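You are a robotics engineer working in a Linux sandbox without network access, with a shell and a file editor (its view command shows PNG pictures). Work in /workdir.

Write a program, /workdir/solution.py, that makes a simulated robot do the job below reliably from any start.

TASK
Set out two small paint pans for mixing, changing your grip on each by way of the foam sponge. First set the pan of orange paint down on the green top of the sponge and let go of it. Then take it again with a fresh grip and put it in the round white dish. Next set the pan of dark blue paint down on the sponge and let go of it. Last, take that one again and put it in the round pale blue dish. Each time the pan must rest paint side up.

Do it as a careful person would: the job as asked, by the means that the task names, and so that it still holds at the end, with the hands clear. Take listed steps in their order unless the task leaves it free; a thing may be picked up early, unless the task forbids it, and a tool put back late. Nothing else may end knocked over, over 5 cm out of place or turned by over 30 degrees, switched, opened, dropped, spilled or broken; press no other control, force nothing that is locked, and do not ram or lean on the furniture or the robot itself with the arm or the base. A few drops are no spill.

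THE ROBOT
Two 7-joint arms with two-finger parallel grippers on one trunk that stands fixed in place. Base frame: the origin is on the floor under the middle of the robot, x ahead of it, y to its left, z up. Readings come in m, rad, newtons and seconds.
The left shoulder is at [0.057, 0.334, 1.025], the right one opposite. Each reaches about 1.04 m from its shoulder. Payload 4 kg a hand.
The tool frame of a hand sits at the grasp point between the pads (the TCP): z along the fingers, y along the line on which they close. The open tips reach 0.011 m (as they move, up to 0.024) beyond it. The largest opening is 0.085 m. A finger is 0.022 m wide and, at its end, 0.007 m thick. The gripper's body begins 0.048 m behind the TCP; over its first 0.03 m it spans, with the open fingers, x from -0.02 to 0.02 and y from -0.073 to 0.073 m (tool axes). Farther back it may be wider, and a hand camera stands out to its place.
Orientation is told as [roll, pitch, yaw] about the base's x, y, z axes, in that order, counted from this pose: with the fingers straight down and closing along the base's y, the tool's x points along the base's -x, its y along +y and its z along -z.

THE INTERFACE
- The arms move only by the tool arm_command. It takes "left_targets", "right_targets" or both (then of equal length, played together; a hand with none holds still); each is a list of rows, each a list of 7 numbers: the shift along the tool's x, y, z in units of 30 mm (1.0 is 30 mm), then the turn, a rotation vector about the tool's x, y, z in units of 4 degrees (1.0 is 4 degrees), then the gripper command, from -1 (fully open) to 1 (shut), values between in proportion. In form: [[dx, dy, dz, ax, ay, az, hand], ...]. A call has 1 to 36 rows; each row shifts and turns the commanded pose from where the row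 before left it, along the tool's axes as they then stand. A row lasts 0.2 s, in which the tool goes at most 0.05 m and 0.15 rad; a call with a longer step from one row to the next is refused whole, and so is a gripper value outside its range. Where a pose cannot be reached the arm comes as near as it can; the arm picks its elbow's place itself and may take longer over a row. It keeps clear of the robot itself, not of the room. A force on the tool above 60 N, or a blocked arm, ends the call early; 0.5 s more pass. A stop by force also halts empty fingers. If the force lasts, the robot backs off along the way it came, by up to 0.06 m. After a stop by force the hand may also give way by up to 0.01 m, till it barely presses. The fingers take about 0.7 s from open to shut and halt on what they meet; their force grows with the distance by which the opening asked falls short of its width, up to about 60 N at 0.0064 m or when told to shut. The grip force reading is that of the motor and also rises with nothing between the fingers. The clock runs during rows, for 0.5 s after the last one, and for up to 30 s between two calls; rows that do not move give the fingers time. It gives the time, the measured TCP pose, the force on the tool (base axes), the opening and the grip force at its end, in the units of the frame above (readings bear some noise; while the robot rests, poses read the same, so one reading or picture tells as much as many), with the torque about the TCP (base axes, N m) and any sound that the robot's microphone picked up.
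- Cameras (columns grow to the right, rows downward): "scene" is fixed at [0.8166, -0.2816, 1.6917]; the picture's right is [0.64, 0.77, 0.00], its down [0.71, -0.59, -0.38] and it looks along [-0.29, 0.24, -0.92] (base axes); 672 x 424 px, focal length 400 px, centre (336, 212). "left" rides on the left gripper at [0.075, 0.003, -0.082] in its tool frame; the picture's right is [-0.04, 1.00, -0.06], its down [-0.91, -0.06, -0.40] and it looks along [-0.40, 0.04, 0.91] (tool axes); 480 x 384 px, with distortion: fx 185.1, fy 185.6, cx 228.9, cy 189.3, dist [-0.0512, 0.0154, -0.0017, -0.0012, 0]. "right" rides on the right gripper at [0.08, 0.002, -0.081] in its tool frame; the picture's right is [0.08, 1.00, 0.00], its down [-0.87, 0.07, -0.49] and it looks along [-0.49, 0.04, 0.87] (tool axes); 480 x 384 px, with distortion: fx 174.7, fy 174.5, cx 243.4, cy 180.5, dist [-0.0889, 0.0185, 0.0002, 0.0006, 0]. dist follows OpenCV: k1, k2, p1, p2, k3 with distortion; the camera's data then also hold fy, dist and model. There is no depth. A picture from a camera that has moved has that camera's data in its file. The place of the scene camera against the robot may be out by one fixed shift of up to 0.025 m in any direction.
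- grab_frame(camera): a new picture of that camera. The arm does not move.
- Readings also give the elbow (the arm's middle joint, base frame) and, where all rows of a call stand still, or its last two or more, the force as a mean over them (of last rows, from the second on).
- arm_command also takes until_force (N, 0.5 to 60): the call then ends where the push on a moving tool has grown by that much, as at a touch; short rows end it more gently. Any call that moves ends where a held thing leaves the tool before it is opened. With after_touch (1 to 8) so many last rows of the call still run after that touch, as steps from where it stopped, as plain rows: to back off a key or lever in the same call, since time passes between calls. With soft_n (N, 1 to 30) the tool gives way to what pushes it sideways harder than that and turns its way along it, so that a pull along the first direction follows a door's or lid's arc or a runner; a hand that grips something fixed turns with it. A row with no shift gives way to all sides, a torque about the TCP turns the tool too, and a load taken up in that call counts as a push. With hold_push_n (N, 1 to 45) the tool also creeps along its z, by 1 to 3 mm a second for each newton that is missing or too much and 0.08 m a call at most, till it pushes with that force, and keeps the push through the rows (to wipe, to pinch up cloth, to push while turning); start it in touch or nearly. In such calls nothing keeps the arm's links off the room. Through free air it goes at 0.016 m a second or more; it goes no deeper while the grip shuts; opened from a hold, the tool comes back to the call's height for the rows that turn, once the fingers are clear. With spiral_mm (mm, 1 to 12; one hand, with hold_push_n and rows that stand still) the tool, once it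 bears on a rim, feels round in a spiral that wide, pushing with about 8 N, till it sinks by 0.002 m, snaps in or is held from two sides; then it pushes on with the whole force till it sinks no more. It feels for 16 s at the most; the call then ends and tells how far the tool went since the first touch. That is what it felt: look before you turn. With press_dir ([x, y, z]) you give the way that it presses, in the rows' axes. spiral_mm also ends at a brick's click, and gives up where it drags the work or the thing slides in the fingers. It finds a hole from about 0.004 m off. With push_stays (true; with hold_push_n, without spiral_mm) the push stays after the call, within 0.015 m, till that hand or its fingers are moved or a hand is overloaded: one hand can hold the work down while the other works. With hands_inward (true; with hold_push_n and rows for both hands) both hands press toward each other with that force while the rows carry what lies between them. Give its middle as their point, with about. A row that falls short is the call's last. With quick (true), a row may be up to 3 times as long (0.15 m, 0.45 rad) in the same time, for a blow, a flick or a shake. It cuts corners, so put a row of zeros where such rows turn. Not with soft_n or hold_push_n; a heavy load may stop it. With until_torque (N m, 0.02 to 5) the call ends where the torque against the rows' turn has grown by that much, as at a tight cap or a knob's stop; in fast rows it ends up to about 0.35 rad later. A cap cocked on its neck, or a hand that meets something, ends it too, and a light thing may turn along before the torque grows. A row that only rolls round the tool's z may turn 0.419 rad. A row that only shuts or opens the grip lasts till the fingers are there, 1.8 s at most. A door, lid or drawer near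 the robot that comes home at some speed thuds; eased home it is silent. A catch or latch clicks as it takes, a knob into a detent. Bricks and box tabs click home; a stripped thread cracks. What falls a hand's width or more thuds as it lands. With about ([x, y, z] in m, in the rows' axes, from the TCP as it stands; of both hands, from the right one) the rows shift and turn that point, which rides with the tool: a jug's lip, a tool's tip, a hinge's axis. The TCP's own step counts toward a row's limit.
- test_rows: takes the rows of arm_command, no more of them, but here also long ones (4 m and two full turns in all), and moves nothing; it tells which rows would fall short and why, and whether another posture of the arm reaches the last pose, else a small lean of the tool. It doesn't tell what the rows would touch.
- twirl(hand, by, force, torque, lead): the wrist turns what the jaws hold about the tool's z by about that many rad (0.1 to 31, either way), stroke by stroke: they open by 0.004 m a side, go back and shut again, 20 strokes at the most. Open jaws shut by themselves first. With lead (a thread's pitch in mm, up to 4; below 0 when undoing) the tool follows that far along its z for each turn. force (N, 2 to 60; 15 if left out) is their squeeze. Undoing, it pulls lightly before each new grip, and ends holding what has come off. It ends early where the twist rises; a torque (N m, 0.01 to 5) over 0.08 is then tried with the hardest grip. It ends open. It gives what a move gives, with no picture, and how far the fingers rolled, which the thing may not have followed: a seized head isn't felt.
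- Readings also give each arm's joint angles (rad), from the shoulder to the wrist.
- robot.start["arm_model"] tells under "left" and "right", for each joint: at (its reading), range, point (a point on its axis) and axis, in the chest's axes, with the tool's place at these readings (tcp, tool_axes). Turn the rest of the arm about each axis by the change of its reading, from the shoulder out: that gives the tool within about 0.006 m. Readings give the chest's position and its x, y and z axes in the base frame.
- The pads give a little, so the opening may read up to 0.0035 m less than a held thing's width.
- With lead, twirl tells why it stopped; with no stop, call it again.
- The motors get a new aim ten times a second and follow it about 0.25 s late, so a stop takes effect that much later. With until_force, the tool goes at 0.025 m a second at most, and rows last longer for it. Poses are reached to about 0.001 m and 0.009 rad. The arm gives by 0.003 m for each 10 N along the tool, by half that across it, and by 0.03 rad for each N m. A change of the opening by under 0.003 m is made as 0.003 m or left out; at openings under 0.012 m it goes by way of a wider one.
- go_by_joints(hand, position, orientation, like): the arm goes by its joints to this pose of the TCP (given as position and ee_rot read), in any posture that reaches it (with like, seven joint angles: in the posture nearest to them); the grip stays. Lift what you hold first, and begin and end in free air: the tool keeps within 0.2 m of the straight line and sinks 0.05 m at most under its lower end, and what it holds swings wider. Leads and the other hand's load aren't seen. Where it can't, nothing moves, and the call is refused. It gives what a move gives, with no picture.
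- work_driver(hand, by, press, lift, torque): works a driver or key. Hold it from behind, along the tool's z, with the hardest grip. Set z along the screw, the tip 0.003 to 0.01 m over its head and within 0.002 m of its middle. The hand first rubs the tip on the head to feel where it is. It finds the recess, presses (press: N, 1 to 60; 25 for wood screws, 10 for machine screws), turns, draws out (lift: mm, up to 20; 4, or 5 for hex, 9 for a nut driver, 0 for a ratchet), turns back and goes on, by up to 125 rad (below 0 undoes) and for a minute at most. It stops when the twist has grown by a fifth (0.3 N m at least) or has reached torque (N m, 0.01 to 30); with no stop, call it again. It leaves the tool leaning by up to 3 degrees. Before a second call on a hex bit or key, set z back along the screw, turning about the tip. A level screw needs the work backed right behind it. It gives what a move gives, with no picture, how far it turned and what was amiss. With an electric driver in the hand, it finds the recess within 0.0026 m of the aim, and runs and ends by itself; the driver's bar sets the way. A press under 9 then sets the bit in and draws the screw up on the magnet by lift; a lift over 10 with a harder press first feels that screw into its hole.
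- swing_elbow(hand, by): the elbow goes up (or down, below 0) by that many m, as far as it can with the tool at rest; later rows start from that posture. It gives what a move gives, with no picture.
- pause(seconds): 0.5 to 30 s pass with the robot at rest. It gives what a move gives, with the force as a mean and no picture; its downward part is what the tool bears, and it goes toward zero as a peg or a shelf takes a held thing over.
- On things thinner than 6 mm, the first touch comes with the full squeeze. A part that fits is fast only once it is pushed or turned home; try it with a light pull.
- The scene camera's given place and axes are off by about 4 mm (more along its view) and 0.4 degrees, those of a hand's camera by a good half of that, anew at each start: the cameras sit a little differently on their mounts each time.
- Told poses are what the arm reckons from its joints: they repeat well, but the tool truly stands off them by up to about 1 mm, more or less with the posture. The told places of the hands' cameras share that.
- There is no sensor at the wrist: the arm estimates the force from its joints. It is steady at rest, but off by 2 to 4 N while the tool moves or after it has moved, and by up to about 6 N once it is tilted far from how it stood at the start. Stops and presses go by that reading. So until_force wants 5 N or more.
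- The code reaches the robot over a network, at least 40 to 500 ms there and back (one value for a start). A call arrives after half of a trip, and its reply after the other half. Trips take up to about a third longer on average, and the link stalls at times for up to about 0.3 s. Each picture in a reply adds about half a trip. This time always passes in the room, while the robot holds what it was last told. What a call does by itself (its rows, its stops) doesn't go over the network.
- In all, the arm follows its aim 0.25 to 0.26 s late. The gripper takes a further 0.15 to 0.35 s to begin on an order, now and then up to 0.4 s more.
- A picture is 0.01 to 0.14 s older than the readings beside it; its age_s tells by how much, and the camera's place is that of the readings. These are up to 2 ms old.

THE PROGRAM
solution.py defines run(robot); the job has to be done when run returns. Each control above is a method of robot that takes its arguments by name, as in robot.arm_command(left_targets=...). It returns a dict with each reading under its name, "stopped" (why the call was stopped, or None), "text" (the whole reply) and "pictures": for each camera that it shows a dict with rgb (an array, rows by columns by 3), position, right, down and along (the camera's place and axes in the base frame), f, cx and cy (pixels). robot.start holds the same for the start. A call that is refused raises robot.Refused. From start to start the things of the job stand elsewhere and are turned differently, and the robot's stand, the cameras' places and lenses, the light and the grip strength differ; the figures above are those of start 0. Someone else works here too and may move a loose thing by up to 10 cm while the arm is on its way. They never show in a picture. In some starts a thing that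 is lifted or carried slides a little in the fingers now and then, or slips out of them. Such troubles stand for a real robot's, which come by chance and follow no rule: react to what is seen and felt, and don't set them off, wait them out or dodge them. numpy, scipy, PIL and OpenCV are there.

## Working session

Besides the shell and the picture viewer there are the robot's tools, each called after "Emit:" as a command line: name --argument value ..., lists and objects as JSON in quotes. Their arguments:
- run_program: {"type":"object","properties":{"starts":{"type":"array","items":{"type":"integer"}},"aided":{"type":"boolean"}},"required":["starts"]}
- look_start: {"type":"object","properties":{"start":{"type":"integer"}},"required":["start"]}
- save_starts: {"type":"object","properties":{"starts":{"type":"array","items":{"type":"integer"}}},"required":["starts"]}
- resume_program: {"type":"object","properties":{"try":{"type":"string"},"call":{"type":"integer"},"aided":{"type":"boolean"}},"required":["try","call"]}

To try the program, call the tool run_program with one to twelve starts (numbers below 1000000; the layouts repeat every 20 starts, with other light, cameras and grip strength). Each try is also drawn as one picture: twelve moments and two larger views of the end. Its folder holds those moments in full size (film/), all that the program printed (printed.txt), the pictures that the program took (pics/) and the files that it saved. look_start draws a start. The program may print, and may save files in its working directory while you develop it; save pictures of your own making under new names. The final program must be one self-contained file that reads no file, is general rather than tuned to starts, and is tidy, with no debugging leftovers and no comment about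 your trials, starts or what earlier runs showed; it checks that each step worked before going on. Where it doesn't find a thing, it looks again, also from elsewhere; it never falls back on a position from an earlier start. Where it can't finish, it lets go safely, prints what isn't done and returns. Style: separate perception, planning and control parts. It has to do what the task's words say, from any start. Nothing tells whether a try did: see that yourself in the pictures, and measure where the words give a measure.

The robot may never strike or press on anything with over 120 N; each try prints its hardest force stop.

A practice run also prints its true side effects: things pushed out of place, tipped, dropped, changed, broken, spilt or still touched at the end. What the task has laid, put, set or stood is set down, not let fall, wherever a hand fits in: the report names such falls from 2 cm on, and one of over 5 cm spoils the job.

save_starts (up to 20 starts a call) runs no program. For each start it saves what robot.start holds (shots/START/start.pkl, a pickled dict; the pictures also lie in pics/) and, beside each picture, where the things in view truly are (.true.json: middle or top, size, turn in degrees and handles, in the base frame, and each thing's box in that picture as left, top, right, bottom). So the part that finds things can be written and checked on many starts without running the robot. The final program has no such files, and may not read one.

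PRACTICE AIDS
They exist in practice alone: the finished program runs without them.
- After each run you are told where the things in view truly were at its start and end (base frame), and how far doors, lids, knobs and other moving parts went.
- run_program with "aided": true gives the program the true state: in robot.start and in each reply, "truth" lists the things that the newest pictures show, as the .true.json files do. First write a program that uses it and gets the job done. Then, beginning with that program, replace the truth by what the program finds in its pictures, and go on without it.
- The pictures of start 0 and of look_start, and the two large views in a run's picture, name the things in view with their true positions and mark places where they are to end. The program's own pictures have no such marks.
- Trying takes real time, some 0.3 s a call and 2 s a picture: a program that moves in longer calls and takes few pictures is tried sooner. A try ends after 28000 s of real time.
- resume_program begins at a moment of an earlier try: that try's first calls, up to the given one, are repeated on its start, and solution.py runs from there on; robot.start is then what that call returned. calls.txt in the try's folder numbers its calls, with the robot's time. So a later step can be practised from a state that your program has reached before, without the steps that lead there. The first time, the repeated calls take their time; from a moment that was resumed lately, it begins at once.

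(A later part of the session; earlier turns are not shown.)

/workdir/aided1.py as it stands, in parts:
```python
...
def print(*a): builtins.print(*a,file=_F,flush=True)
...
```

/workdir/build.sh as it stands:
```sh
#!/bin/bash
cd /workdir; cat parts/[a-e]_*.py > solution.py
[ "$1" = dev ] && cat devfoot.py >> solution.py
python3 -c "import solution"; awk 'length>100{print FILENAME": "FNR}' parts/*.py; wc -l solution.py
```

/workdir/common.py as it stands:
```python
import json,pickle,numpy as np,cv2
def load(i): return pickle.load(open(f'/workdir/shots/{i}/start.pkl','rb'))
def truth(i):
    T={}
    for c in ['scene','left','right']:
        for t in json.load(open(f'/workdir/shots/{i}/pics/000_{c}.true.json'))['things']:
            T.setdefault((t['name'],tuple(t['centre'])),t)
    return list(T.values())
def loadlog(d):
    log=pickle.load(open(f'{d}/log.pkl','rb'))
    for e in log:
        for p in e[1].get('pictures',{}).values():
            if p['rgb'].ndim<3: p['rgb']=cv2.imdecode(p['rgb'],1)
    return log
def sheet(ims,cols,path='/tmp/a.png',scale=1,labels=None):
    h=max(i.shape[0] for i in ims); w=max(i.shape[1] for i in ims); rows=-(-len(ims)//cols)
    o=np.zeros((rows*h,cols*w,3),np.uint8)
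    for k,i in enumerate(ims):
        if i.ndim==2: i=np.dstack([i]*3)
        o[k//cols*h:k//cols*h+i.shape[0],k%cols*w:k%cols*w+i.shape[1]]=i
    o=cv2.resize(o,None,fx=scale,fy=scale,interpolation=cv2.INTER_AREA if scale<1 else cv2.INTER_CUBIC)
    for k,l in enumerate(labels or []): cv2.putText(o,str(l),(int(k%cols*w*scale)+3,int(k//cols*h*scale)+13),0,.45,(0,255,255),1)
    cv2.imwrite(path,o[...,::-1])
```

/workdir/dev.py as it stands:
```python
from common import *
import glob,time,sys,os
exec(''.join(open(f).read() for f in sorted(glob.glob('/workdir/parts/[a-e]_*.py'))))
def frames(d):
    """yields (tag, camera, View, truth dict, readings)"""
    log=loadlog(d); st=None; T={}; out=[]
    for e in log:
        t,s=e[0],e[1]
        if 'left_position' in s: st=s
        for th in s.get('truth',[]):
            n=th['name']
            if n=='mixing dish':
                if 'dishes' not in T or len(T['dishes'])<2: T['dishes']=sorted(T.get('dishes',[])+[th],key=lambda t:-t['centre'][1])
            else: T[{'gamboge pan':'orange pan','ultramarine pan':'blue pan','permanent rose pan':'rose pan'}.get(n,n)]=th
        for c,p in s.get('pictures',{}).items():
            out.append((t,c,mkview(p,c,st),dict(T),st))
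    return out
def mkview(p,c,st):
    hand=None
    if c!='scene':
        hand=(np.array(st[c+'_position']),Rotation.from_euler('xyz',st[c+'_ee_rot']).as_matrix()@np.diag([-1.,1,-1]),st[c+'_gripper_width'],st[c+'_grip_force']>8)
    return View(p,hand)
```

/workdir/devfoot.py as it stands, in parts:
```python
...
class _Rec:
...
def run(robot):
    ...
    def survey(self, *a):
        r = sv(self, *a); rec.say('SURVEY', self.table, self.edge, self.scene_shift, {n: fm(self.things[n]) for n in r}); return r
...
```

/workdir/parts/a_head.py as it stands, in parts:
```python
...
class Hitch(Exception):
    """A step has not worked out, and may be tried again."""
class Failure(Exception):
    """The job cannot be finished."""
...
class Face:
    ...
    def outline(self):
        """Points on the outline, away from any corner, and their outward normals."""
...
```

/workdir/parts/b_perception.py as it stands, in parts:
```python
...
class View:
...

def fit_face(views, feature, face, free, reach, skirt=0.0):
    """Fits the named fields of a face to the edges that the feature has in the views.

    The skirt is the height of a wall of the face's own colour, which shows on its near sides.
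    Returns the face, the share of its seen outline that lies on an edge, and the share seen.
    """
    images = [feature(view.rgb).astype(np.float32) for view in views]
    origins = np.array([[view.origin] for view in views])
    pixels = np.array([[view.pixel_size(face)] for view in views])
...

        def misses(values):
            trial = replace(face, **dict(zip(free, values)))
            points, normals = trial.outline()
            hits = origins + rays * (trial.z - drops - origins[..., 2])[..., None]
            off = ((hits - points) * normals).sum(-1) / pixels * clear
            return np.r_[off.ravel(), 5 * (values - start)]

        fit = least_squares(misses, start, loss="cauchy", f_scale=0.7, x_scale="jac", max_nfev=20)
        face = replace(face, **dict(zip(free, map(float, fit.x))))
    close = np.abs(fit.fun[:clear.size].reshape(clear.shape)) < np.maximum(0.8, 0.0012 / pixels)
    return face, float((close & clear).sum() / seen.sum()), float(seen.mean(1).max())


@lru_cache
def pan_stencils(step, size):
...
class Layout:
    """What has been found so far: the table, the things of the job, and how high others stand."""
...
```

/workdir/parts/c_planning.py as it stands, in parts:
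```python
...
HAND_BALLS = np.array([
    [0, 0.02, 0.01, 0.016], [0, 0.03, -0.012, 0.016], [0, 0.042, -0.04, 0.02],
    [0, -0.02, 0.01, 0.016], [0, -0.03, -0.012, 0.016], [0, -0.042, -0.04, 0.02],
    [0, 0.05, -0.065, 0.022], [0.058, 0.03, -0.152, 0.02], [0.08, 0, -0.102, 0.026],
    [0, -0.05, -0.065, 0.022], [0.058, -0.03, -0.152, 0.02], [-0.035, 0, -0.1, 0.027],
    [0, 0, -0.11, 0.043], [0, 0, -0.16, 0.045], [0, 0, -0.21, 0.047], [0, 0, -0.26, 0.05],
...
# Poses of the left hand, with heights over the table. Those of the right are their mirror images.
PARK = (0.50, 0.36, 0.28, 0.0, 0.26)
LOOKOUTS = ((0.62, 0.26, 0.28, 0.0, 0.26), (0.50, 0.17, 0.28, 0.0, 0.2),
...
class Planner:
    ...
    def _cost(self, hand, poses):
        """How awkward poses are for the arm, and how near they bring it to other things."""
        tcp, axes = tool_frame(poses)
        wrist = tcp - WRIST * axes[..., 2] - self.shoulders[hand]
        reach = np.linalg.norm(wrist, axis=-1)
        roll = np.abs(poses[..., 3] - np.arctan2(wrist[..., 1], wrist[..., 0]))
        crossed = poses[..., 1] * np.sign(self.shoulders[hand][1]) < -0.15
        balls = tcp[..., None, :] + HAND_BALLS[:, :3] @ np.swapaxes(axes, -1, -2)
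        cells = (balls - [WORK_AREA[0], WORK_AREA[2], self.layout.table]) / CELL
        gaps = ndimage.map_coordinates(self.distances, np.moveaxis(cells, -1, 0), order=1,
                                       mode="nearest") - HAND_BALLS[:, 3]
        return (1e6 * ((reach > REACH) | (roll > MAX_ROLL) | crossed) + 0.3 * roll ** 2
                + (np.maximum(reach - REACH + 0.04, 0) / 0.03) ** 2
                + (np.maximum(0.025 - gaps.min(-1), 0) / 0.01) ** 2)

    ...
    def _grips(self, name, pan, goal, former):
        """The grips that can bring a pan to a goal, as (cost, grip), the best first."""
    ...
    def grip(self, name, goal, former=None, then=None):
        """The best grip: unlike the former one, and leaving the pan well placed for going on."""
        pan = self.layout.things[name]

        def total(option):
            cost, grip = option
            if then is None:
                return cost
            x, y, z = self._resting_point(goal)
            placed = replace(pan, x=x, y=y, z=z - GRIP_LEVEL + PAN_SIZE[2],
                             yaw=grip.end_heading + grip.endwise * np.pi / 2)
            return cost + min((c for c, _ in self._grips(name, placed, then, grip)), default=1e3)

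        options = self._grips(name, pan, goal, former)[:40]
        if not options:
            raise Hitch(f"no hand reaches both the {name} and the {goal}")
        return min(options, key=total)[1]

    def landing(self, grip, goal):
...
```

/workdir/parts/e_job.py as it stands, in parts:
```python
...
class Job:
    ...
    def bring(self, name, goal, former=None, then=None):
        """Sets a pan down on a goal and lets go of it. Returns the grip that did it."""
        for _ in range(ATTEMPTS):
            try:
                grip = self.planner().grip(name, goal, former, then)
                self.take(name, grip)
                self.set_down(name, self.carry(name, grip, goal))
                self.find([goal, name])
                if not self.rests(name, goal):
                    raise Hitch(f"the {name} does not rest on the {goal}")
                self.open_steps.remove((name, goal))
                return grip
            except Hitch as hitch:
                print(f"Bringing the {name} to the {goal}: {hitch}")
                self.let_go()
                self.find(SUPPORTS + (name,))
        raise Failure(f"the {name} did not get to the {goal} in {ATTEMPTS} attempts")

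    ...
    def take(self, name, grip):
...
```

```bash
cd /workdir && python3 - <<'EOF'
s=open('parts/c_planning.py').read()
s=s.replace('''        crossed = poses[..., 1] * np.sign(self.shoulders[hand][1]) < -0.15
''','').replace(' | crossed)',')').replace('PARK = (0.50, 0.36,','PARK = (0.50, 0.44,')
s=s.replace('''        options = self._grips(name, pan, goal, former)[:40]
        if not options:
            raise Hitch(f"no hand reaches both the {name} and the {goal}")
        return min(options, key=total)[1]
''','''        return min(self._grips(name, pan, goal, former)[:60], key=total, default=(0, None))[1]
''').replace('"""The best grip: unlike the former one, and leaving the pan well placed for going on."""','"""The best grip or None: unlike the former one, and leaving the pan well placed to go on."""')
open('parts/c_planning.py','w').write(s)
s=open('parts/e_job.py').read()
s=s.replace('''                self.take(name, grip)
''','''                if grip is None and goal == "sponge":
                    raise Failure(f"no hand reaches both the {name} and the sponge")
                if grip is None:
                    former = self.bring(name, "sponge", then=goal)
                    continue
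                self.take(name, grip)
''').replace('''                self.open_steps.remove((name, goal))
''','''                self.open_steps = [step for step in self.open_steps if step != (name, goal)]
''')
open('parts/e_job.py','w').write(s)
EOF
./build.sh dev; wc -l parts/*; OMP_NUM_THREADS=1 python3 t8.py
```

```text
parts/c_planning.py: 146
1210 solution.py
  135 parts/a_head.py
  495 parts/b_perception.py
  185 parts/c_planning.py
  128 parts/d_control.py
  222 parts/e_job.py
 1165 total
_start0 -2.5 {'blue dish': 4, 'blue pan': 1, 'orange pan': 1, 'rose pan': 1, 'sponge': 1, 'white dish': 1} 5.2s
     ('left', 1, [75.0, 45.0, 0.0], 0.022) ('left', 0, [-45.0, -45.0, 22.0], 0.022) [ 0. -0.  0.  0.  0.] 0.3s
     ('left', 0, [-6.0, 15.0, 0.0], 0.022) ('right', 0, [15.0, 15.0, 15.0], 0.022) [-0.  0.  0. -0.  0.] 0.5s
_start7 -0.4 {'blue dish': 9, 'blue pan': 3, 'orange pan': 2, 'rose pan': 3, 'sponge': 2, 'white dish': 6} 4.2s
     ('left', 1, [-26.0, 30.0, 0.0], 0.022) ('left', 0, [-60.0, -45.0, 0.0], 0.022) [0. 0. 0. 0. 0.] 0.3s
     ('left', 0, [-24.0, 45.0, 0.0], 0.022) ('left', 1, [-45.0, -45.0, 15.0], 0.022) [ 0.03 -0.    0.    0.    0.  ] 0.5s
_start1 -5.7 {'blue dish': 1, 'blue pan': 6, 'orange pan': 6, 'rose pan': 6, 'sponge': 6, 'white dish': 6} 4.4s
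     ('left', 0, [-18.0, 30.0, 0.0], 0.022) ('right', 0, [30.0, 30.0, 8.0], 0.022) [ 0.  0.  0. -0.  0.] 0.3s
     ('left', 1, [-34.0, -45.0, 0.0], 0.022) ('right', 0, [45.0, 45.0, 22.0], 0.022) [-0.08 -0.03  0.   -0.7   0.  ] 0.5s
start10 -1.3 {'blue dish': 3, 'blue pan': 7, 'orange pan': 6, 'rose pan': 6, 'sponge': 2, 'white dish': 1} 4.2s
     ('left', 1, [26.0, 30.0, 0.0], 0.022) ('left', 0, [-60.0, -45.0, 8.0], 0.022) [0. 0. 0. 0. 0.] 0.3s
     ('left', 0, [-15.0, 15.0, 0.0], 0.022) ('right', 0, [15.0, 0.0, 15.0], 0.022) [0.06 0.   0.   0.   0.  ] 0.5s
start11 -1.4 {'blue dish': 3, 'blue pan': 4, 'orange pan': 2, 'rose pan': 3, 'sponge': 4, 'white dish': 2} 4.6s
     ('left', 1, [-48.0, -45.0, 0.0], 0.022) ('right', 0, [45.0, 45.0, 8.0], 0.022) [0. 0. 0. 0. 0.] 0.3s
     ('left', 1, [-0.0, -45.0, 0.0], 0.022) ('right', 0, [45.0, 15.0, 8.0], 0.022) [ 0.  0.  0. -0.  0.] 0.5s
_start2 -3.2 {'blue dish': 9, 'blue pan': 3, 'orange pan': 2, 'rose pan': 4, 'sponge': 4, 'white dish': 6} 4.5s
     ('left', 0, [73.0, 30.0, 0.0], 0.022) ('right', 0, [30.0, 30.0, 15.0], 0.022) [-0.  0.  0. -0.  0.] 0.2s
     ('left', 1, [-74.0, -45.0, 8.0], 0.022) ('right', 0, [45.0, 30.0, 8.0], 0.022) [ 0.  0.  0. -0.  0.] 0.5s
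_start3 -0.9 {'blue dish': 3, 'blue pan': 3, 'orange pan': 2, 'rose pan': 2, 'sponge': 1, 'white dish': 2} 3.0s
     ('left', 0, [31.0, 15.0, 8.0], 0.022) ('right', 0, [15.0, 15.0, 15.0], 0.022) [-0.02 -0.02  0.   -0.    0.  ] 0.2s
     ('left', 1, [4.0, -45.0, 8.0], 0.022) ('right', 0, [45.0, 15.0, 15.0], 0.022) [ 0.  0.  0. -0.  0.] 0.3s
_start4 -3.2 {'blue dish': 3, 'blue pan': 6, 'orange pan': 6, 'rose pan': 5, 'sponge': 4, 'white dish': 3} 3.4s
     ('left', 0, [-16.0, -15.0, 8.0], 0.022) ('right', 0, [-15.0, -15.0, 8.0], 0.022) [0. 0. 0. 0. 0.] 0.2s
     ('left', 0, [-46.0, -15.0, 8.0], 0.022) ('right', 0, [-15.0, -15.0, 8.0], 0.022) [0.03 0.   0.   0.   0.  ] 0.4s
_start5 2.9 {'blue dish': 4, 'blue pan': 4, 'orange pan': 3, 'rose pan': 2, 'sponge': 3, 'white dish': 3} 3.7s
     ('left', 1, [-55.0, -45.0, 0.0], 0.022) ('right', 0, [45.0, 45.0, 8.0], 0.022) [-0.  0.  0.  0.  0.] 0.3s
     ('left', 1, [-42.0, -45.0, 0.0], 0.022) ('right', 0, [45.0, 30.0, 8.0], 0.022) [ 0.05  0.03  0.   -0.    0.  ] 0.5s
_start6 -7.4 {'blue dish': 2, 'blue pan': 4, 'orange pan': 3, 'rose pan': 4, 'sponge': 3, 'white dish': 1} 4.2s
     ('left', 1, [14.0, -45.0, 0.0], 0.022) ('right', 0, [45.0, 45.0, 8.0], 0.022) [0. 0. 0. 0. 0.] 0.3s
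     ('left', 1, [0.0, -45.0, 8.0], 0.022) ('right', 0, [45.0, 15.0, 0.0], 0.022) [ 0.  0.  0. -0.  0.] 0.5s
_start8 -9.5 {'blue dish': 3, 'blue pan': 5, 'orange pan': 4, 'rose pan': 3, 'sponge': 1, 'white dish': 3} 3.7s
     ('left', 1, [-33.0, -45.0, 8.0], 0.022) ('right', 0, [45.0, 30.0, 8.0], 0.022) [ 0.  0.  0. -0.  0.] 0.2s
     ('left', 1, [28.0, -45.0, 8.0], 0.022) ('right', 0, [45.0, 15.0, 8.0], 0.022) [-0.06 -0.01  0.    0.    0.  ] 0.3s
_start9 4.1 {'blue dish': 4, 'blue pan': 4, 'orange pan': 4, 'rose pan': 3, 'sponge': 4, 'white dish': 5} 5.3s
     ('left', 0, [2.0, 15.0, 0.0], 0.022) ('right', 0, [15.0, 15.0, 8.0], 0.022) [ 0.  0.  0. -0.  0.] 0.3s
     ('left', 0, [9.0, 0.0, 8.0], 0.022) ('right', 0, [0.0, -30.0, 8.0], 0.022) [0.03 0.01 0.   0.7  0.  ] 0.6s
```

Emit:
run_program --starts '[12,13,14]' --aided true

```text
start 12: the program crashed; ended at 32 s after 18 calls; force stops 0; side effects: pan gamboge is still touched; picture: runs/007_start12/film.png
truly, at the start (base frame, m): gamboge pan middle [0.67, 0.167, 0.781], turned -91.0 degrees; sponge middle [0.658, 0.02, 0.793]; mixing dish middle [0.601, -0.114, 0.788], turned 103.0 degrees; ultramarine pan middle [0.71, 0.254, 0.781], turned -92.0 degrees; mixing dish middle [0.749, -0.222, 0.788], turned 9.0 degrees; brush pot middle [0.758, -0.408, 0.835], turned 25.0 degrees; paint drawer middle [0.739, -0.295, 0.681], slid to 0.0 (shut 0.0, open 0.344); permanent rose pan middle [0.749, 0.178, 0.781], turned -18.0 degrees
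truly, at the end (base frame, m): gamboge pan middle [0.656, 0.023, 0.827], turned -75.0 degrees; sponge middle [0.658, 0.02, 0.793]; mixing dish middle [0.601, -0.114, 0.788], turned 103.0 degrees; ultramarine pan middle [0.71, 0.254, 0.781], turned -92.0 degrees; mixing dish middle [0.749, -0.222, 0.788], turned 9.0 degrees; permanent rose pan middle [0.749, 0.178, 0.781], turned -18.0 degrees; colour wheel sheet middle [0.946, 0.034, 0.777], its own corners [[0.833, 0.198, 0.777], [0.82, -0.12, 0.777], [1.058, -0.129, 0.777], [1.071, 0.188, 0.777]], 100% lying open; kitchen roll middle [0.882, 0.251, 0.903], turned -101.0 degrees; round paintbrush middle [0.977, 0.065, 0.781], turned 116.0 degrees; small paintbrush middle [0.927, -0.196, 0.78], turned -9.0 degrees; black paintbrush middle [0.92, -0.212, 0.78], turned -8.0 degrees; brush pot middle [0.758, -0.408, 0.835], turned 25.0 degrees; test paper middle [0.922, 0.375, 0.777], its own corners [[0.842, 0.424, 0.777], [0.846, 0.32, 0.777], [1.002, 0.326, 0.777], [0.998, 0.43, 0.777]], 100% lying open; phthalo blue swatch middle [1.1, -0.002, 0.777], its own corners [[1.068, 0.011, 0.777], [1.066, -0.01, 0.777], [1.133, -0.015, 0.777], [1.134, 0.006, 0.777]], 100% lying open; ultramarine swatch middle [1.101, 0.024, 0.777], its own corners [[1.068, 0.036, 0.777], [1.067, 0.015, 0.777], [1.134, 0.012, 0.777], [1.135, 0.033, 0.777]], 100% lying open; lemon yellow swatch middle [1.102, 0.05, 0.777], its own corners [[1.07, 0.063, 0.777], [1.068, 0.043, 0.777], [1.135, 0.038, 0.777], [1.136, 0.058, 0.777]], 100% lying open
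truly, parts that move: paint drawer slides from 0 (shut) to 344 (open) mm: 0 at the start, 0 to 0 on the way, 0 at the end; brush drawer slides from 0 (shut) to 344 (open) mm: 0 at the start, 0 to 0 on the way, 0 at the end; round paintbrush bristles turns from 0 (shut) to 55 (open) degrees: 0 at the start, 0 to 0 on the way, 0 at the end; paint tin lid turns from 0 (shut) to 180 (open) degrees: -0 at the start, -0 to -0 on the way, -0 at the end
Traceback (most recent call last):
  File "solution.py", line 1205, in run
    try: _run(rec)
         ~~~~^^^^^
  File "solution.py", line 1161, in run
    part()
    ~~~~^^
  File "solution.py", line 970, in do
    grip = self.bring(pan, "sponge", then=dish)
  File "solution.py", line 1045, in bring
    self.set_down(name, self.carry(name, grip, goal))
                        ~~~~~~~~~~^^^^^^^^^^^^^^^^^^
  File "solution.py", line 1110, in carry
    self.carry_to(name, self.planner().landing(grip, goal))
    ~~~~~~~~~~~~~^^^^^^^^^^^^^^^^^^^^^^^^^^^^^^^^^^^^^^^^^^
  File "solution.py", line 1099, in carry_to
    self.travel(self.hand, raised(pose, height - pose[2]))
    ~~~~~~~~~~~^^^^^^^^^^^^^^^^^^^^^^^^^^^^^^^^^^^^^^^^^^^
  File "solution.py", line 1027, in travel
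    self.arms.move({hand: route}, CARRY if loaded else FAST)
    ~~~~~~~~~~~~~~^^^^^^^^^^^^^^^^^^^^^^^^^^^^^^^^^^^^^^^^^^
  File "solution.py", line 910, in move
    stopped = self._play(ways, speed)
  File "solution.py", line 897, in _play
    self.readings = self.robot.arm_command(**rows, **options)
                    ~~~~~~~~~~~~~~~~~~~~~~^^^^^^^^^^^^^^^^^^^
  File "solution.py", line 1186, in arm_command
    s.say(len(s.log) - 1, tag, h, 't', st['t'], 'n', len(k[h + '_targets']), st[h + '_position'], np.round(st[h + '_ee_rot'], 2), 'F', st[h + '_ft_force'], 'w', st[h + '_gripper_width'], 'gf', st[h + '_grip_force'], (st['stopped'] or '')[:70], [l for l in st['text'].split('\n') if 'reach' in l] or '', s._truth(st) or '')
                                                                                                                                                                                                                                                                                                               ~~~~~~~~^^^^
  File "solution.py", line 1181, in _truth
    return [(t['name'][:4], t['centre'], t['yaw'], t['tilt']) for t in st.get('truth', []) if t['name'][:4] in ('gamb', 'ultr')]
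                                         ~^^^^^^^
KeyError: 'yaw'

start 13: the program ran to its end; ended at 148 s after 84 calls; force stops 0; side effects: none; picture: runs/007_start13/film.png
truly, at the start (base frame, m): gamboge pan middle [0.697, 0.322, 0.778], turned -76.0 degrees; sponge middle [0.593, 0.106, 0.79]; mixing dish middle [0.686, -0.037, 0.786], turned -6.0 degrees; ultramarine pan middle [0.745, 0.375, 0.778], turned -112.0 degrees; mixing dish middle [0.733, -0.267, 0.786], turned -14.0 degrees; brush pot middle [0.735, 0.573, 0.828], turned 142.0 degrees
truly, at the end (base frame, m): gamboge pan middle [0.687, -0.037, 0.782], turned -75.0 degrees; sponge middle [0.593, 0.106, 0.79]; mixing dish middle [0.686, -0.037, 0.786], turned -6.0 degrees; ultramarine pan middle [0.734, -0.266, 0.782], turned 105.0 degrees; mixing dish middle [0.733, -0.267, 0.786], turned -14.0 degrees; brush pot middle [0.735, 0.573, 0.828], turned 142.0 degrees
truly, parts that move: paint drawer slides from 0 (shut) to 339 (open) mm: 0 at the start, 0 to 0 on the way, 0 at the end; round paintbrush bristles turns from 0 (shut) to 55 (open) degrees: 0 at the start, 0 to 0 on the way, 0 at the end; paint tin lid turns from 0 (shut) to 180 (open) degrees: -0 at the start, -0 to -0 on the way, -0 at the end

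start 14: the program crashed; ended at 30 s after 14 calls; force stops 0; side effects: none; picture: runs/007_start14/film.png
truly, at the start (base frame, m): gamboge pan middle [0.641, 0.138, 0.722], turned 34.0 degrees; sponge middle [0.707, 0.022, 0.734]; mixing dish middle [0.606, -0.062, 0.729], turned 18.0 degrees; ultramarine pan middle [0.731, 0.269, 0.722], turned 99.0 degrees; mixing dish middle [0.66, -0.327, 0.729], turned 71.0 degrees; permanent rose pan middle [0.74, 0.183, 0.722], turned -53.0 degrees; brush pot middle [0.748, 0.421, 0.77], turned -79.0 degrees; brush drawer middle [0.718, 0.386, 0.63], slid to 0.0 (shut 0.0, open 0.317); test paper middle [0.879, 0.382, 0.718], its own corners [[0.802, 0.421, 0.718], [0.813, 0.326, 0.718], [0.956, 0.343, 0.718], [0.945, 0.438, 0.718]], 100% lying open; paint drawer middle [0.759, -0.247, 0.63], slid to 0.0 (shut 0.0, open 0.317); colour wheel sheet middle [0.925, 0.071, 0.718], its own corners [[0.81, 0.213, 0.718], [0.821, -0.079, 0.718], [1.041, -0.071, 0.718], [1.03, 0.221, 0.718]], 100% lying open; round paintbrush middle [0.952, 0.102, 0.722], turned 121.0 degrees; paint tin lid middle [0.83, 0.538, 0.737], turned to -0.0 degrees (shut 0.0, open 180.0)
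truly, at the end (base frame, m): gamboge pan middle [0.691, 0.218, 0.722], turned 37.0 degrees; sponge middle [0.707, 0.022, 0.734]; mixing dish middle [0.606, -0.062, 0.729], turned 18.0 degrees; ultramarine pan middle [0.731, 0.269, 0.722], turned 99.0 degrees; mixing dish middle [0.66, -0.327, 0.729], turned 71.0 degrees; permanent rose pan middle [0.74, 0.183, 0.722], turned -53.0 degrees; brush pot middle [0.748, 0.421, 0.77], turned -79.0 degrees; round paintbrush bristles middle [0.907, 0.177, 0.724], turned to 0.0 degrees (shut 0.0, open 55.0); test paper middle [0.879, 0.382, 0.718], its own corners [[0.802, 0.421, 0.718], [0.813, 0.326, 0.718], [0.956, 0.343, 0.718], [0.945, 0.438, 0.718]], 100% lying open; colour wheel sheet middle [0.925, 0.071, 0.718], its own corners [[0.81, 0.213, 0.718], [0.821, -0.079, 0.718], [1.041, -0.071, 0.718], [1.03, 0.221, 0.718]], 100% lying open; round paintbrush middle [0.952, 0.102, 0.722], turned 121.0 degrees; paint tin lid middle [0.83, 0.538, 0.737], turned to -0.0 degrees (shut 0.0, open 180.0); paint tin middle [0.831, 0.538, 0.725], turned -89.0 degrees; scarlet swatch middle [1.067, 0.166, 0.718], its own corners [[1.036, 0.175, 0.718], [1.037, 0.156, 0.718], [1.098, 0.158, 0.718], [1.098, 0.177, 0.718]], 100% lying open; permanent rose swatch middle [1.066, 0.146, 0.719], its own corners [[1.035, 0.156, 0.719], [1.035, 0.136, 0.718], [1.097, 0.136, 0.718], [1.097, 0.156, 0.719]], 100% lying open; gamboge swatch middle [1.072, 0.118, 0.718], its own corners [[1.041, 0.128, 0.718], [1.041, 0.109, 0.718], [1.102, 0.107, 0.718], [1.103, 0.127, 0.718]], 100% lying open
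truly, parts that move: brush drawer slides from 0 (shut) to 317 (open) mm: 0 at the start, 0 to 0 on the way, 0 at the end; paint drawer slides from 0 (shut) to 317 (open) mm: 0 at the start, 0 to 0 on the way, 0 at the end; paint tin lid turns from 0 (shut) to 180 (open) degrees: -0 at the start, -0 to -0 on the way, -0 at the end; round paintbrush bristles turns from 0 (shut) to 55 (open) degrees: 0 at the start, 0 to 0 on the way, 0 at the end
Bringing the orange pan to the sponge: the orange pan lies otherwise than it was seen
Traceback (most recent call last):
  File "solution.py", line 1205, in run
    try: _run(rec)
         ~~~~^^^^^
  File "solution.py", line 1161, in run
    part()
    ~~~~^^
  File "solution.py", line 970, in do
    grip = self.bring(pan, "sponge", then=dish)
  File "solution.py", line 1044, in bring
    self.take(name, grip)
    ~~~~~~~~~^^^^^^^^^^^^
  File "solution.py", line 1073, in take
    self.travel(hand, drawn_back(grip.pose(layout.things[name]), HOVER))
    ~~~~~~~~~~~^^^^^^^^^^^^^^^^^^^^^^^^^^^^^^^^^^^^^^^^^^^^^^^^^^^^^^^^^
  File "solution.py", line 1027, in travel
    self.arms.move({hand: route}, CARRY if loaded else FAST)
    ~~~~~~~~~~~~~~^^^^^^^^^^^^^^^^^^^^^^^^^^^^^^^^^^^^^^^^^^
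  File "solution.py", line 910, in move
    stopped = self._play(ways, speed)
  File "solution.py", line 897, in _play
    self.readings = self.robot.arm_command(**rows, **options)
                    ~~~~~~~~~~~~~~~~~~~~~~^^^^^^^^^^^^^^^^^^^
  File "solution.py", line 1186, in arm_command
    s.say(len(s.log) - 1, tag, h, 't', st['t'], 'n', len(k[h + '_targets']), st[h + '_position'], np.round(st[h + '_ee_rot'], 2), 'F', st[h + '_ft_force'], 'w', st[h + '_gripper_width'], 'gf', st[h + '_grip_force'], (st['stopped'] or '')[:70], [l for l in st['text'].split('\n') if 'reach' in l] or '', s._truth(st) or '')
                                                                                                                                                                                                                                                                                                               ~~~~~~~~^^^^
  File "solution.py", line 1181, in _truth
    return [(t['name'][:4], t['centre'], t['yaw'], t['tilt']) for t in st.get('truth', []) if t['name'][:4] in ('gamb', 'ultr')]
                                         ~^^^^^^^
KeyError: 'yaw'
```

```bash
cd /workdir && sed -i "s/if t\['name'\]\[:4\] in ('gamb', 'ultr')/if t['name'] in ('gamboge pan', 'ultramarine pan')/" devfoot.py && ./build.sh dev; cut -c1-260 runs/007_start13/out.txt | head -60; cat > /tmp/prof.py <<'EOF'
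import sys; sys.path.insert(0,'/workdir')
from dev import *
import cProfile,pstats
F=frames('runs/005_start0'); T=F[5][3]; zt=T['orange pan']['foot_top_z'][0]
st={f[1]:f[2] for f in F[:3]}; sv={f[1]:f[2] for f in F[3:6]}
L=Layout(zt+.02)
cProfile.run("L.survey([sv['left'],sv['right']],[st['scene'],sv['scene']],[st['left'],st['right']])",'/tmp/p')
pstats.Stats('/tmp/p').sort_stats('cumtime').print_stats(12)
EOF
OMP_NUM_THREADS=1 python3 /tmp/prof.py | tail -18 | cut -c1-120
```

```text
parts/c_planning.py: 146
1210 solution.py
1 survey left t 6.3 n 28 [0.6169, 0.2596, 1.0849] [-0.    0.26  3.14] F [0.1, -1.1, -0.3] w 0.0853 gf 0.0   [('gamb', [0.697, 0.322, 0.778], -76.0, 0), ('ultr', [0.745, 0.375, 0.778], -112.0, 0)]
1 survey right t 6.3 n 28 [0.6171, -0.26, 1.0859] [-0.    0.26 -3.14] F [-0.6, 0.1, -1.9] w 0.0853 gf 0.1   [('gamb', [0.697, 0.322, 0.778], -76.0, 0), ('ultr', [0.745, 0.375, 0.778], -112.0, 0)]
2 pic survey left table 0.7794
3 pic survey right table 0.7794
4 pic survey scene table 0.7794
SURVEY 0.7719688567882129 (np.float64(0.5540000000000002), np.float64(-0.0019999999999997797)) [ 2.1000000e-02  0.0000000e+00 -6.9388939e-18] {'orange pan': [0.7022, 0.3241, 0.7813, 0.2796, 0.0275, 0.0159], 'rose pan': [0.7906, 0.1756, 0.7813, 0.9272, 0.0278, 
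PLAN ('orange pan', 'sponge') left sides [16. 15. 22.] 0.022
5 travel<park<take<bring right t 13.7 n 8 [0.4962, -0.4401, 1.0776] [-0.    0.26 -3.14] F [-0.9, -0.4, 0.6] w 0.0853 gf 0.0   [('gamb', [0.697, 0.322, 0.778], -76.0, 0), ('ultr', [0.745, 0.375, 0.778], -112.0, 0)]
6 travel<take<bring left t 15.8 n 7 [0.6602, 0.311, 0.9002] [ 0.    0.38 -2.86] F [1.1, -0.9, 0.4] w 0.0377 gf 0.0   [('gamb', [0.697, 0.322, 0.778], -76.0, 0), ('ultr', [0.745, 0.375, 0.778], -112.0, 0)]
7 pic aim<take<bring left table 0.7720
     track orange pan [0.6972, 0.3216, 0.7813, 0.265, 0.0284, 0.017]
8 take<bring left t 17.9 n 5 [0.6923, 0.3211, 0.827] [ 0.    0.39 -2.87] F [0.2, 0.4, -0.8] w 0.0377 gf 0.0   [('gamb', [0.697, 0.322, 0.778], -76.0, 0), ('ultr', [0.745, 0.375, 0.778], -112.0, 0)]
9 pic aim<take<bring left table 0.7720
     track orange pan [0.6973, 0.3214, 0.7813, 0.2404, 0.0301, 0.0184]
10 take<bring left t 19.5 n 1 [0.693, 0.3205, 0.8227] [-0.    0.38 -2.9 ] F [0.2, 0.0, -0.6] w 0.0408 gf 0.1   [('gamb', [0.697, 0.322, 0.778], -76.0, 0), ('ultr', [0.745, 0.375, 0.778], -112.0, 0)]
11 take<bring left t 24.7 n 35 [0.6925, 0.3202, 0.7988] [-0.    0.38 -2.9 ] F [1.4, -0.2, 1.5] w 0.0408 gf 0.1 stopped in row 22 (left hand): the force on the tool changed by as muc  [('gamb', [0.697, 0.322, 0.778], -76.0, 0), ('ultr', [0.745, 0.375, 0.778], -
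12 take<bring left t 26.3 n 17 [0.6926, 0.3202, 0.7988] [-0.    0.38 -2.9 ] F [1.4, -0.2, 1.6] w 0.0408 gf 0.0 stopped in row 5 (left hand): the force on the tool changed by as much  [('gamb', [0.697, 0.322, 0.778], -76.0, 0), ('ultr', [0.745, 0.375, 0.778], -
13 take<bring left t 27.2 n 1 [0.6927, 0.32, 0.8023] [ 0.    0.38 -2.9 ] F [0.2, -0.3, -0.7] w 0.0408 gf 0.1   [('gamb', [0.697, 0.322, 0.778], -76.0, 0), ('ultr', [0.745, 0.375, 0.778], -112.0, 0)]
14 pic aim<take<bring left table 0.7741
     track orange pan [0.6975, 0.321, 0.7834, 0.2505, 0.0299, 0.0183]
15 take<bring left t 28.4 n 1 [0.6938, 0.3208, 0.8017] [-0.    0.39 -2.89] F [1.1, -1.4, -0.6] w 0.0408 gf 0.1   [('gamb', [0.697, 0.322, 0.778], -76.0, 0), ('ultr', [0.745, 0.375, 0.778], -112.0, 0)]
16 take<bring left t 30.7 n 1 [0.6938, 0.3202, 0.8025] [-0.    0.39 -2.89] F [1.8, -1.9, -0.7] w 0.0197 gf 20.7   [('gamb', [0.697, 0.321, 0.778], -76.0, 0), ('ultr', [0.745, 0.375, 0.778], -112.0, 0)]
17 carry_to<carry<bring left t 32.2 n 4 [0.6943, 0.3206, 0.8478] [-0.    0.39 -2.89] F [1.1, 0.1, 1.9] w 0.0197 gf 21.1   [('gamb', [0.698, 0.322, 0.824], -76.0, 0), ('ultr', [0.745, 0.375, 0.778], -112.0, 0)]
18 travel<carry_to<carry<bring left t 35.3 n 12 [0.5896, 0.1059, 0.8492] [ 0.    0.39 -2.88] F [-0.3, 0.7, -0.3] w 0.0197 gf 21.1   [('gamb', [0.593, 0.107, 0.825], -75.0, 0), ('ultr', [0.745, 0.375, 0.778], -112.0, 0)]
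19 pic spot<carry<bring left table 0.7741
     track sponge [0.5935, 0.1072, 0.8076, 2.7324, 0.0955, 0.0609]
20 set_down<bring left t 36.6 n 2 [0.5882, 0.1054, 0.8444] [ 0.01  0.39 -2.88] F [0.3, 0.2, 0.4] w 0.0197 gf 20.5   [('gamb', [0.592, 0.106, 0.821], -75.0, 0), ('ultr', [0.745, 0.375, 0.778], -112.0, 0)]
21 set_down<bring left t 38.7 n 7 [0.5898, 0.1063, 0.8357] [-0.    0.38 -2.88] F [-1.1, 0.8, -0.2] w 0.0197 gf 20.4   [('gamb', [0.593, 0.107, 0.812], -75.0, 1), ('ultr', [0.745, 0.375, 0.778], -112.0, 0)]
22 release<set_down<bring left t 39.9 n 1 [0.5897, 0.1064, 0.8358] [-0.    0.38 -2.88] F [-1.3, 0.8, -0.3] w 0.0316 gf 0.0   [('gamb', [0.593, 0.107, 0.811], -75.0, 0), ('ultr', [0.745, 0.375, 0.778], -112.0, 0)]
23 draw_back<release<set_down<bring left t 41.5 n 4 [0.5646, 0.1008, 0.9006] [-0.    0.38 -2.88] F [-0.1, 0.1, 1.1] w 0.0316 gf 0.0   [('gamb', [0.593, 0.107, 0.811], -75.0, 0), ('ultr', [0.745, 0.375, 0.778], -112.0, 0)]
24 pic spot<find<bring left table 0.7741
     track sponge [0.5928, 0.107, 0.8076, 2.7282, 0.0955, 0.0609]
     track orange pan [0.5934, 0.1069, 0.8169, 0.2627, 0.0287, 0.0174]
PLAN ('orange pan', 'white dish') right sides [15. 15.  8.] 0.022
25 travel<park<take<bring left t 45.1 n 12 [0.4971, 0.4392, 1.0804] [0.   0.26 3.14] F [-0.7, -0.5, -0.1] w 0.0316 gf 0.1   [('gamb', [0.593, 0.107, 0.811], -75.0, 0), ('ultr', [0.745, 0.375, 0.778], -112.0, 0)]
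26 travel<take<bring right t 49.5 n 18 [0.5789, 0.1027, 0.9341] [ 0.    0.14 -2.88] F [0.5, 0.0, -0.8] w 0.0391 gf 0.1   [('gamb', [0.593, 0.107, 0.811], -75.0, 0), ('ultr', [0.745, 0.375, 0.778], -112.0, 0)]
27 pic aim<take<bring right table 0.7741
     track orange pan [0.5967, 0.1086, 0.8169, 0.2609, 0.0293, 0.0176]
28 take<bring right t 51.3 n 4 [0.596, 0.1088, 0.8633] [-0.    0.14 -2.88] F [0.3, 0.0, -0.1] w 0.0391 gf 0.0   [('gamb', [0.593, 0.107, 0.811], -75.0, 0), ('ultr', [0.745, 0.375, 0.778], -112.0, 0)]
29 pic aim<take<bring right table 0.7741
     track orange pan [0.5966, 0.1084, 0.8169, 0.2506, 0.0295, 0.0186]
30 take<bring right t 52.6 n 1 [0.5944, 0.1073, 0.8556] [ 0.01  0.14 -2.89] F [1.5, 0.4, 0.3] w 0.0391 gf 0.1   [('gamb', [0.593, 0.107, 0.811], -75.0, 0), ('ultr', [0.745, 0.375, 0.778], -112.0, 0)]
31 take<bring right t 56.7 n 17 [0.5957, 0.1077, 0.835] [-0.    0.14 -2.89] F [-0.2, 0.2, -0.4] w 0.0391 gf 0.0   [('gamb', [0.593, 0.107, 0.811], -75.0, 0), ('ultr', [0.745, 0.375, 0.778], -112.0, 0)]
32 pic aim<take<bring right table 0.7741
     track orange pan [0.5965, 0.1085, 0.8169, 0.2642, 0.0299, 0.0188]
33 take<bring right t 57.9 n 1 [0.5946, 0.1086, 0.8342] [-0.    0.14 -2.88] F [-0.8, -0.6, -0.1] w 0.0391 gf 0.1   [('gamb', [0.593, 0.107, 0.811], -75.0, 0), ('ultr', [0.745, 0.375, 0.778], -112.0, 0)]
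34 take<bring right t 59.8 n 1 [0.5945, 0.1085, 0.8343] [-0.    0.14 -2.88] F [-0.8, -0.7, 0.0] w 0.0197 gf 21.3   [('gamb', [0.593, 0.108, 0.811], -75.0, 0), ('ultr', [0.745, 0.375, 0.778], -112.0, 0)]
35 carry_to<carry<bring right t 60.9 n 2 [0.5952, 0.1085, 0.8476] [-0.    0.14 -2.88] F [0.4, -0.1, -1.0] w 0.0197 gf 20.7   [('gamb', [0.593, 0.108, 0.825], -75.0, 0), ('ultr', [0.745, 0.375, 0.778], -112.0, 0)]
36 travel<carry_to<carry<bring right t 63.4 n 9 [0.6842, -0.037, 0.8473] [ 0.    0.14 -2.88] F [0.3, 0.8, -0.3] w 0.0197 gf 21.0   [('gamb', [0.682, -0.037, 0.824], -75.0, 0), ('ultr', [0.745, 0.375, 0.778], -112.0, 0)]
37 pic spot<carry<bring right table 0.7741
     track white dish [0.6897, -0.0365, 0.7971, 0.0, 0.0922, 0.0934]
38 set_down<bring right t 65.2 n 4 [0.6888, -0.0368, 0.8149] [-0.    0.14 -2.88] F [0.4, 1.4, 0.1] w 0.0197 gf 21.1   [('gamb', [0.687, -0.037, 0.792], -75.0, 0), ('ultr', [0.745, 0.375, 0.778], -112.0, 0)]
39 set_down<bring right t 68.3 n 17 [0.6892, -0.0368, 0.8056] [ 0.    0.14 -2.88] F [0.2, -0.8, 0.9] w 0.0197 gf 20.6 stopped in row 12 (right hand): the force on the tool changed by as mu  [('gamb', [0.687, -0.037, 0.783], -75.0, 0), ('ultr', [0.745, 0.375, 0
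40 set_down<bring right t 70.1 n 10 [0.6888, -0.0365, 0.8056] [-0.    0.14 -2.88] F [0.6, -1.0, -0.2] w 0.0197 gf 21.0 stopped in row 6 (right hand): the force on the tool changed by as muc  [('gamb', [0.687, -0.037, 0.783], -75.0, 0), ('ultr', [0.745, 0.375, 
41 release<set_down<bring right t 71.4 n 1 [0.6888, -0.0365, 0.8055] [-0.    0.14 -2.88] F [0.7, -1.0, -0.8] w 0.0316 gf 0.1   [('gamb', [0.687, -0.037, 0.782], -75.0, 0), ('ultr', [0.745, 0.375, 0.778], -112.0, 0)]
42 draw_back<release<set_down<bring right t 73.1 n 5 [0.6752, -0.04, 0.8998] [ 0.    0.15 -2.88] F [0.6, -0.1, -2.7] w 0.0316 gf 0.0   [('gamb', [0.687, -0.037, 0.782], -75.0, 0), ('ultr', [0.745, 0.375, 0.778], -112.0, 0)]
43 pic spot<find<bring right table 0.7741
     track white dish [0.6895, -0.0361, 0.7971, 0.0, 0.093, 0.0934]
     track orange pan [0.6904, -0.0356, 0.7879, 0.2558, 0.0296, 0.0181]
PLAN ('blue pan', 'sponge') left endwise [ 68. -30.   8.] 0.022
   Ordered by: cumulative time
   List reduced from 424 to 12 due to restriction <12>

   ncalls  tottime  percall  cumtime  percall filename:lineno(function)
        1    0.000    0.000    7.176    7.176 {built-in method builtins.exec}
        1    0.000    0.000    7.175    7.175 <string>:1(<module>)
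        1    0.000    0.000    7.175    7.175 <string>:555(survey)
       12    0.001    0.000    5.682    0.474 <string>:592(_spot_pans)
       48    0.030    0.001    5.680    0.118 <string>:374(spot_pans)
      198    0.027    0.000    5.163    0.026 <string>:298(fit_face)
```

```bash
cd /workdir && python3 - <<'EOF'
s=open('parts/b_perception.py').read()
a=s.index('        def misses(values):'); b=s.index('@lru_cache')
s=s[:a]+'''        def misses(values):
            trial = replace(face, **dict(zip(free, values)))
            points, normals = trial.outline()
            hits = origins + rays * (trial.z - drops - origins[..., 2])[..., None]
            return (((hits - points) * normals).sum(-1) / pixels)[clear]

        values, rest = robust_step(misses, start)
        face = replace(face, **dict(zip(free, values.tolist())))
    close = np.abs(rest) < np.maximum(0.8, 0.0012 / pixels * clear)[clear]
    return face, float(close.sum() / seen.sum()), float(seen.mean(1).max())


'''+s[b:]
s=s.replace('''def fit_face(''','''def robust_step(misses, start):
    """Values near start that bring most of the misses (pixels) to 0, and the misses that remain."""
    first = misses(start)
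    slopes = np.array([(misses(start + step) - first) / 1e-4 for step in 1e-4 * np.eye(len(start))])
    weighted = slopes
    for scale in (3.0, 2.0, 1.4, 1.0, 0.7, 0.7, 0.7, 0.7):
        change = -np.linalg.solve(weighted @ slopes.T + 25 * np.eye(len(start)), weighted @ first)
        rest = first + change @ slopes
        weighted = slopes / (1 + (rest / scale) ** 2)
    return start + change, rest


def fit_face(''')
open('parts/b_perception.py','w').write(s)
EOF
sed -i '/^from scipy.optimize/d' parts/a_head.py
sed -i 's/"""The best grip or None: unlike the former one, and leaving the pan well placed to go on."""/"""The best grip or None: unlike the former, and leaving the pan well placed to go on."""/' parts/c_planning.py
./build.sh dev; OMP_NUM_THREADS=1 python3 t8.py | grep start; OMP_NUM_THREADS=1 python3 t3.py | grep -E "MISS|low|over"
cat > summ.py <<'EOF'
import sys,glob,pickle,numpy as np,os
from dev import HAND_BALLS,Rotation
for d in sorted(sum([glob.glob(f'runs/{a}*') for a in sys.argv[1:]],[])):
    pr=[l.split(': ',1)[-1].replace('the ','')[:60] for l in open(d+'/printed.txt').read().strip().split('\n') if l]
    if not os.path.exists(d+'/log.pkl'): print(d[5:],pr); continue
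    log=pickle.load(open(d+'/log.pkl','rb')); T={}; tilt=0; gaps=[]; gf=[]; cl=(1,''); jm=9; moved=[]; first={}
    for e in log:
        for t in e[1].get('truth',[]):
            if t['name'] in('kitchen roll','measuring jug','brush pot'): T.setdefault(t['name'],t)
    prev=None
    for i,e in enumerate(log):
        tag,st=e[:2]; old=dict(T)
        for t in st.get('truth',[]):
            T[t['name']]=t
            if t['name'] in('gamboge pan','ultramarine pan'): tilt=max(tilt,t['tilt'])
            elif t['name']!='mixing dish':
                f=first.setdefault(t['name'],t)
                if np.linalg.norm(np.subtract(f['centre'],t['centre']))>.004: moved.append((i,t['name'])); first[t['name']]=t
        if 'left_position' not in st: continue
        for h in('left','right'):
            R=Rotation.from_euler('xyz',st[h+'_ee_rot']).as_matrix()@np.diag([-1.,1,-1]); c=st[h+'_position']+HAND_BALLS[:,:3]@R.T
            rng=np.array(log[0][1]['arm_model'][h]['range']); q=np.array(st[h+'_joint angles'])
            if i: jm=min(jm,(q-rng[:,0]).min(),(rng[:,1]-q).min())
            for n,r in [('kitchen roll',.056),('measuring jug',.06),('brush pot',.04)]:
                if n in T:
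                    t=T[n]; top=t.get('top_z') or t['foot_top_z'][1]
                    cl=min(cl,((np.hypot(np.maximum(0,np.linalg.norm(c[:,:2]-t['centre'][:2],axis=-1)-r),np.maximum(0,c[:,2]-top))-HAND_BALLS[:,3]).min(),n[-4:]))
            if prev and prev[h+'_grip_force']>6 and st[h+'_grip_force']<6 and 'release' in tag:
                gf.append(round(prev[h+'_grip_force']))
                if 'sponge' in T:
                    n=min(['gamboge pan','ultramarine pan'],key=lambda n:np.linalg.norm(np.subtract(T[n]['centre'],st[h+'_position'])))
                    gaps.append(round(1e3*(old[n]['centre'][2]-T[n]['centre'][2])))
        prev=st
    print(d[5:],'tilt',tilt,'drop',gaps,'gf',gf,'clear %.0f%s'%(1e3*cl[0],cl[1]),'jm %.2f'%jm,moved or '',pr or '')
EOF
python3 summ.py 007
```

```text
1220 solution.py
_start0 -2.5 {'blue dish': 4, 'blue pan': 1, 'orange pan': 1, 'rose pan': 1, 'sponge': 1, 'white dish': 1} 2.3s
_start7 -0.4 {'blue dish': 9, 'blue pan': 3, 'orange pan': 2, 'rose pan': 3, 'sponge': 2, 'white dish': 6} 2.2s
_start1 -5.8 {'blue dish': 1, 'blue pan': 6, 'orange pan': 6, 'rose pan': 6, 'sponge': 6, 'white dish': 6} 2.3s
start10 -1.3 {'blue dish': 3, 'blue pan': 7, 'orange pan': 6, 'rose pan': 6, 'sponge': 2, 'white dish': 1} 2.2s
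start11 -0.9 {'blue dish': 3, 'blue pan': 4, 'orange pan': 2, 'rose pan': 3, 'sponge': 3, 'white dish': 2} 2.4s
_start2 -3.2 {'blue dish': 9, 'blue pan': 3, 'orange pan': 2, 'rose pan': 4, 'sponge': 4, 'white dish': 6} 2.3s
_start3 -1.0 {'blue dish': 3, 'blue pan': 3, 'orange pan': 2, 'rose pan': 2, 'sponge': 1, 'white dish': 2} 2.1s
_start4 -3.2 {'blue dish': 3, 'blue pan': 6, 'orange pan': 6, 'rose pan': 5, 'sponge': 4, 'white dish': 3} 2.3s
_start5 2.9 {'blue dish': 4, 'blue pan': 4, 'orange pan': 3, 'rose pan': 2, 'sponge': 3, 'white dish': 3} 2.2s
_start6 -7.2 {'blue dish': 2, 'blue pan': 4, 'orange pan': 3, 'rose pan': 4, 'sponge': 3, 'white dish': 1} 2.3s
_start8 -10.3 {'blue dish': 3, 'blue pan': 4, 'orange pan': 2, 'rose pan': 3, 'sponge': 1, 'white dish': 3} 2.1s
_start9 4.2 {'blue dish': 4, 'blue pan': 4, 'orange pan': 4, 'rose pan': 3, 'sponge': 4, 'white dish': 6} 2.5s
MISS runs/005_start0 pic low left orange pan
MISS runs/006_start10 pic low left blue pan
hover blue pan 27 [ 0.45  0.   -4.48 -1.98 -1.14 -2.27 -2.48] [ 0.62  0.    0.69  0.83 -0.03 -0.89 -1.  ] [ 0.65  0.    2.72  3.16  1.09 -0.05  0.17]
hover orange pan 28 [ 0.39  0.   -3.71 -1.64 -1.3  -2.33 -2.74] [ 0.66  0.    0.13  0.4  -0.28 -0.72 -1.15] [0.81 0.   9.72 5.08 0.98 0.19 0.38]
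low blue pan 26 [ 0.26  0.   -5.   -1.92 -0.88 -2.29 -1.87] [ 0.48  0.    0.83  0.83 -0.19 -0.54 -0.64] [0.67 0.   4.28 2.99 1.39 1.43 0.5 ]
low orange pan 25 [ 0.37  0.   -2.96 -1.59 -0.93 -2.37 -1.79] [ 0.57  0.   -0.01  0.37 -0.01 -0.03 -0.59] [0.67 0.39 5.34 4.53 0.93 1.55 0.68]
over dish 24 [ 0.57 -0.5  -1.51 -5.21] [ 0.61  1.52  0.57 -0.62] [0.65 4.04 2.72 3.47]
over sponge 24 [ 0.74  0.47 -3.48 -5.43 -3.6  -1.75  0.34] [ 0.94  0.56  1.84  1.01 -0.    0.01  0.35] [1.   0.69 5.72 3.43 2.47 5.29 0.37]
007_start13 tilt 2 drop [1, 1, 0, 1] gf [20, 21, 20, 21] clear 80 pot jm 0.63  
```

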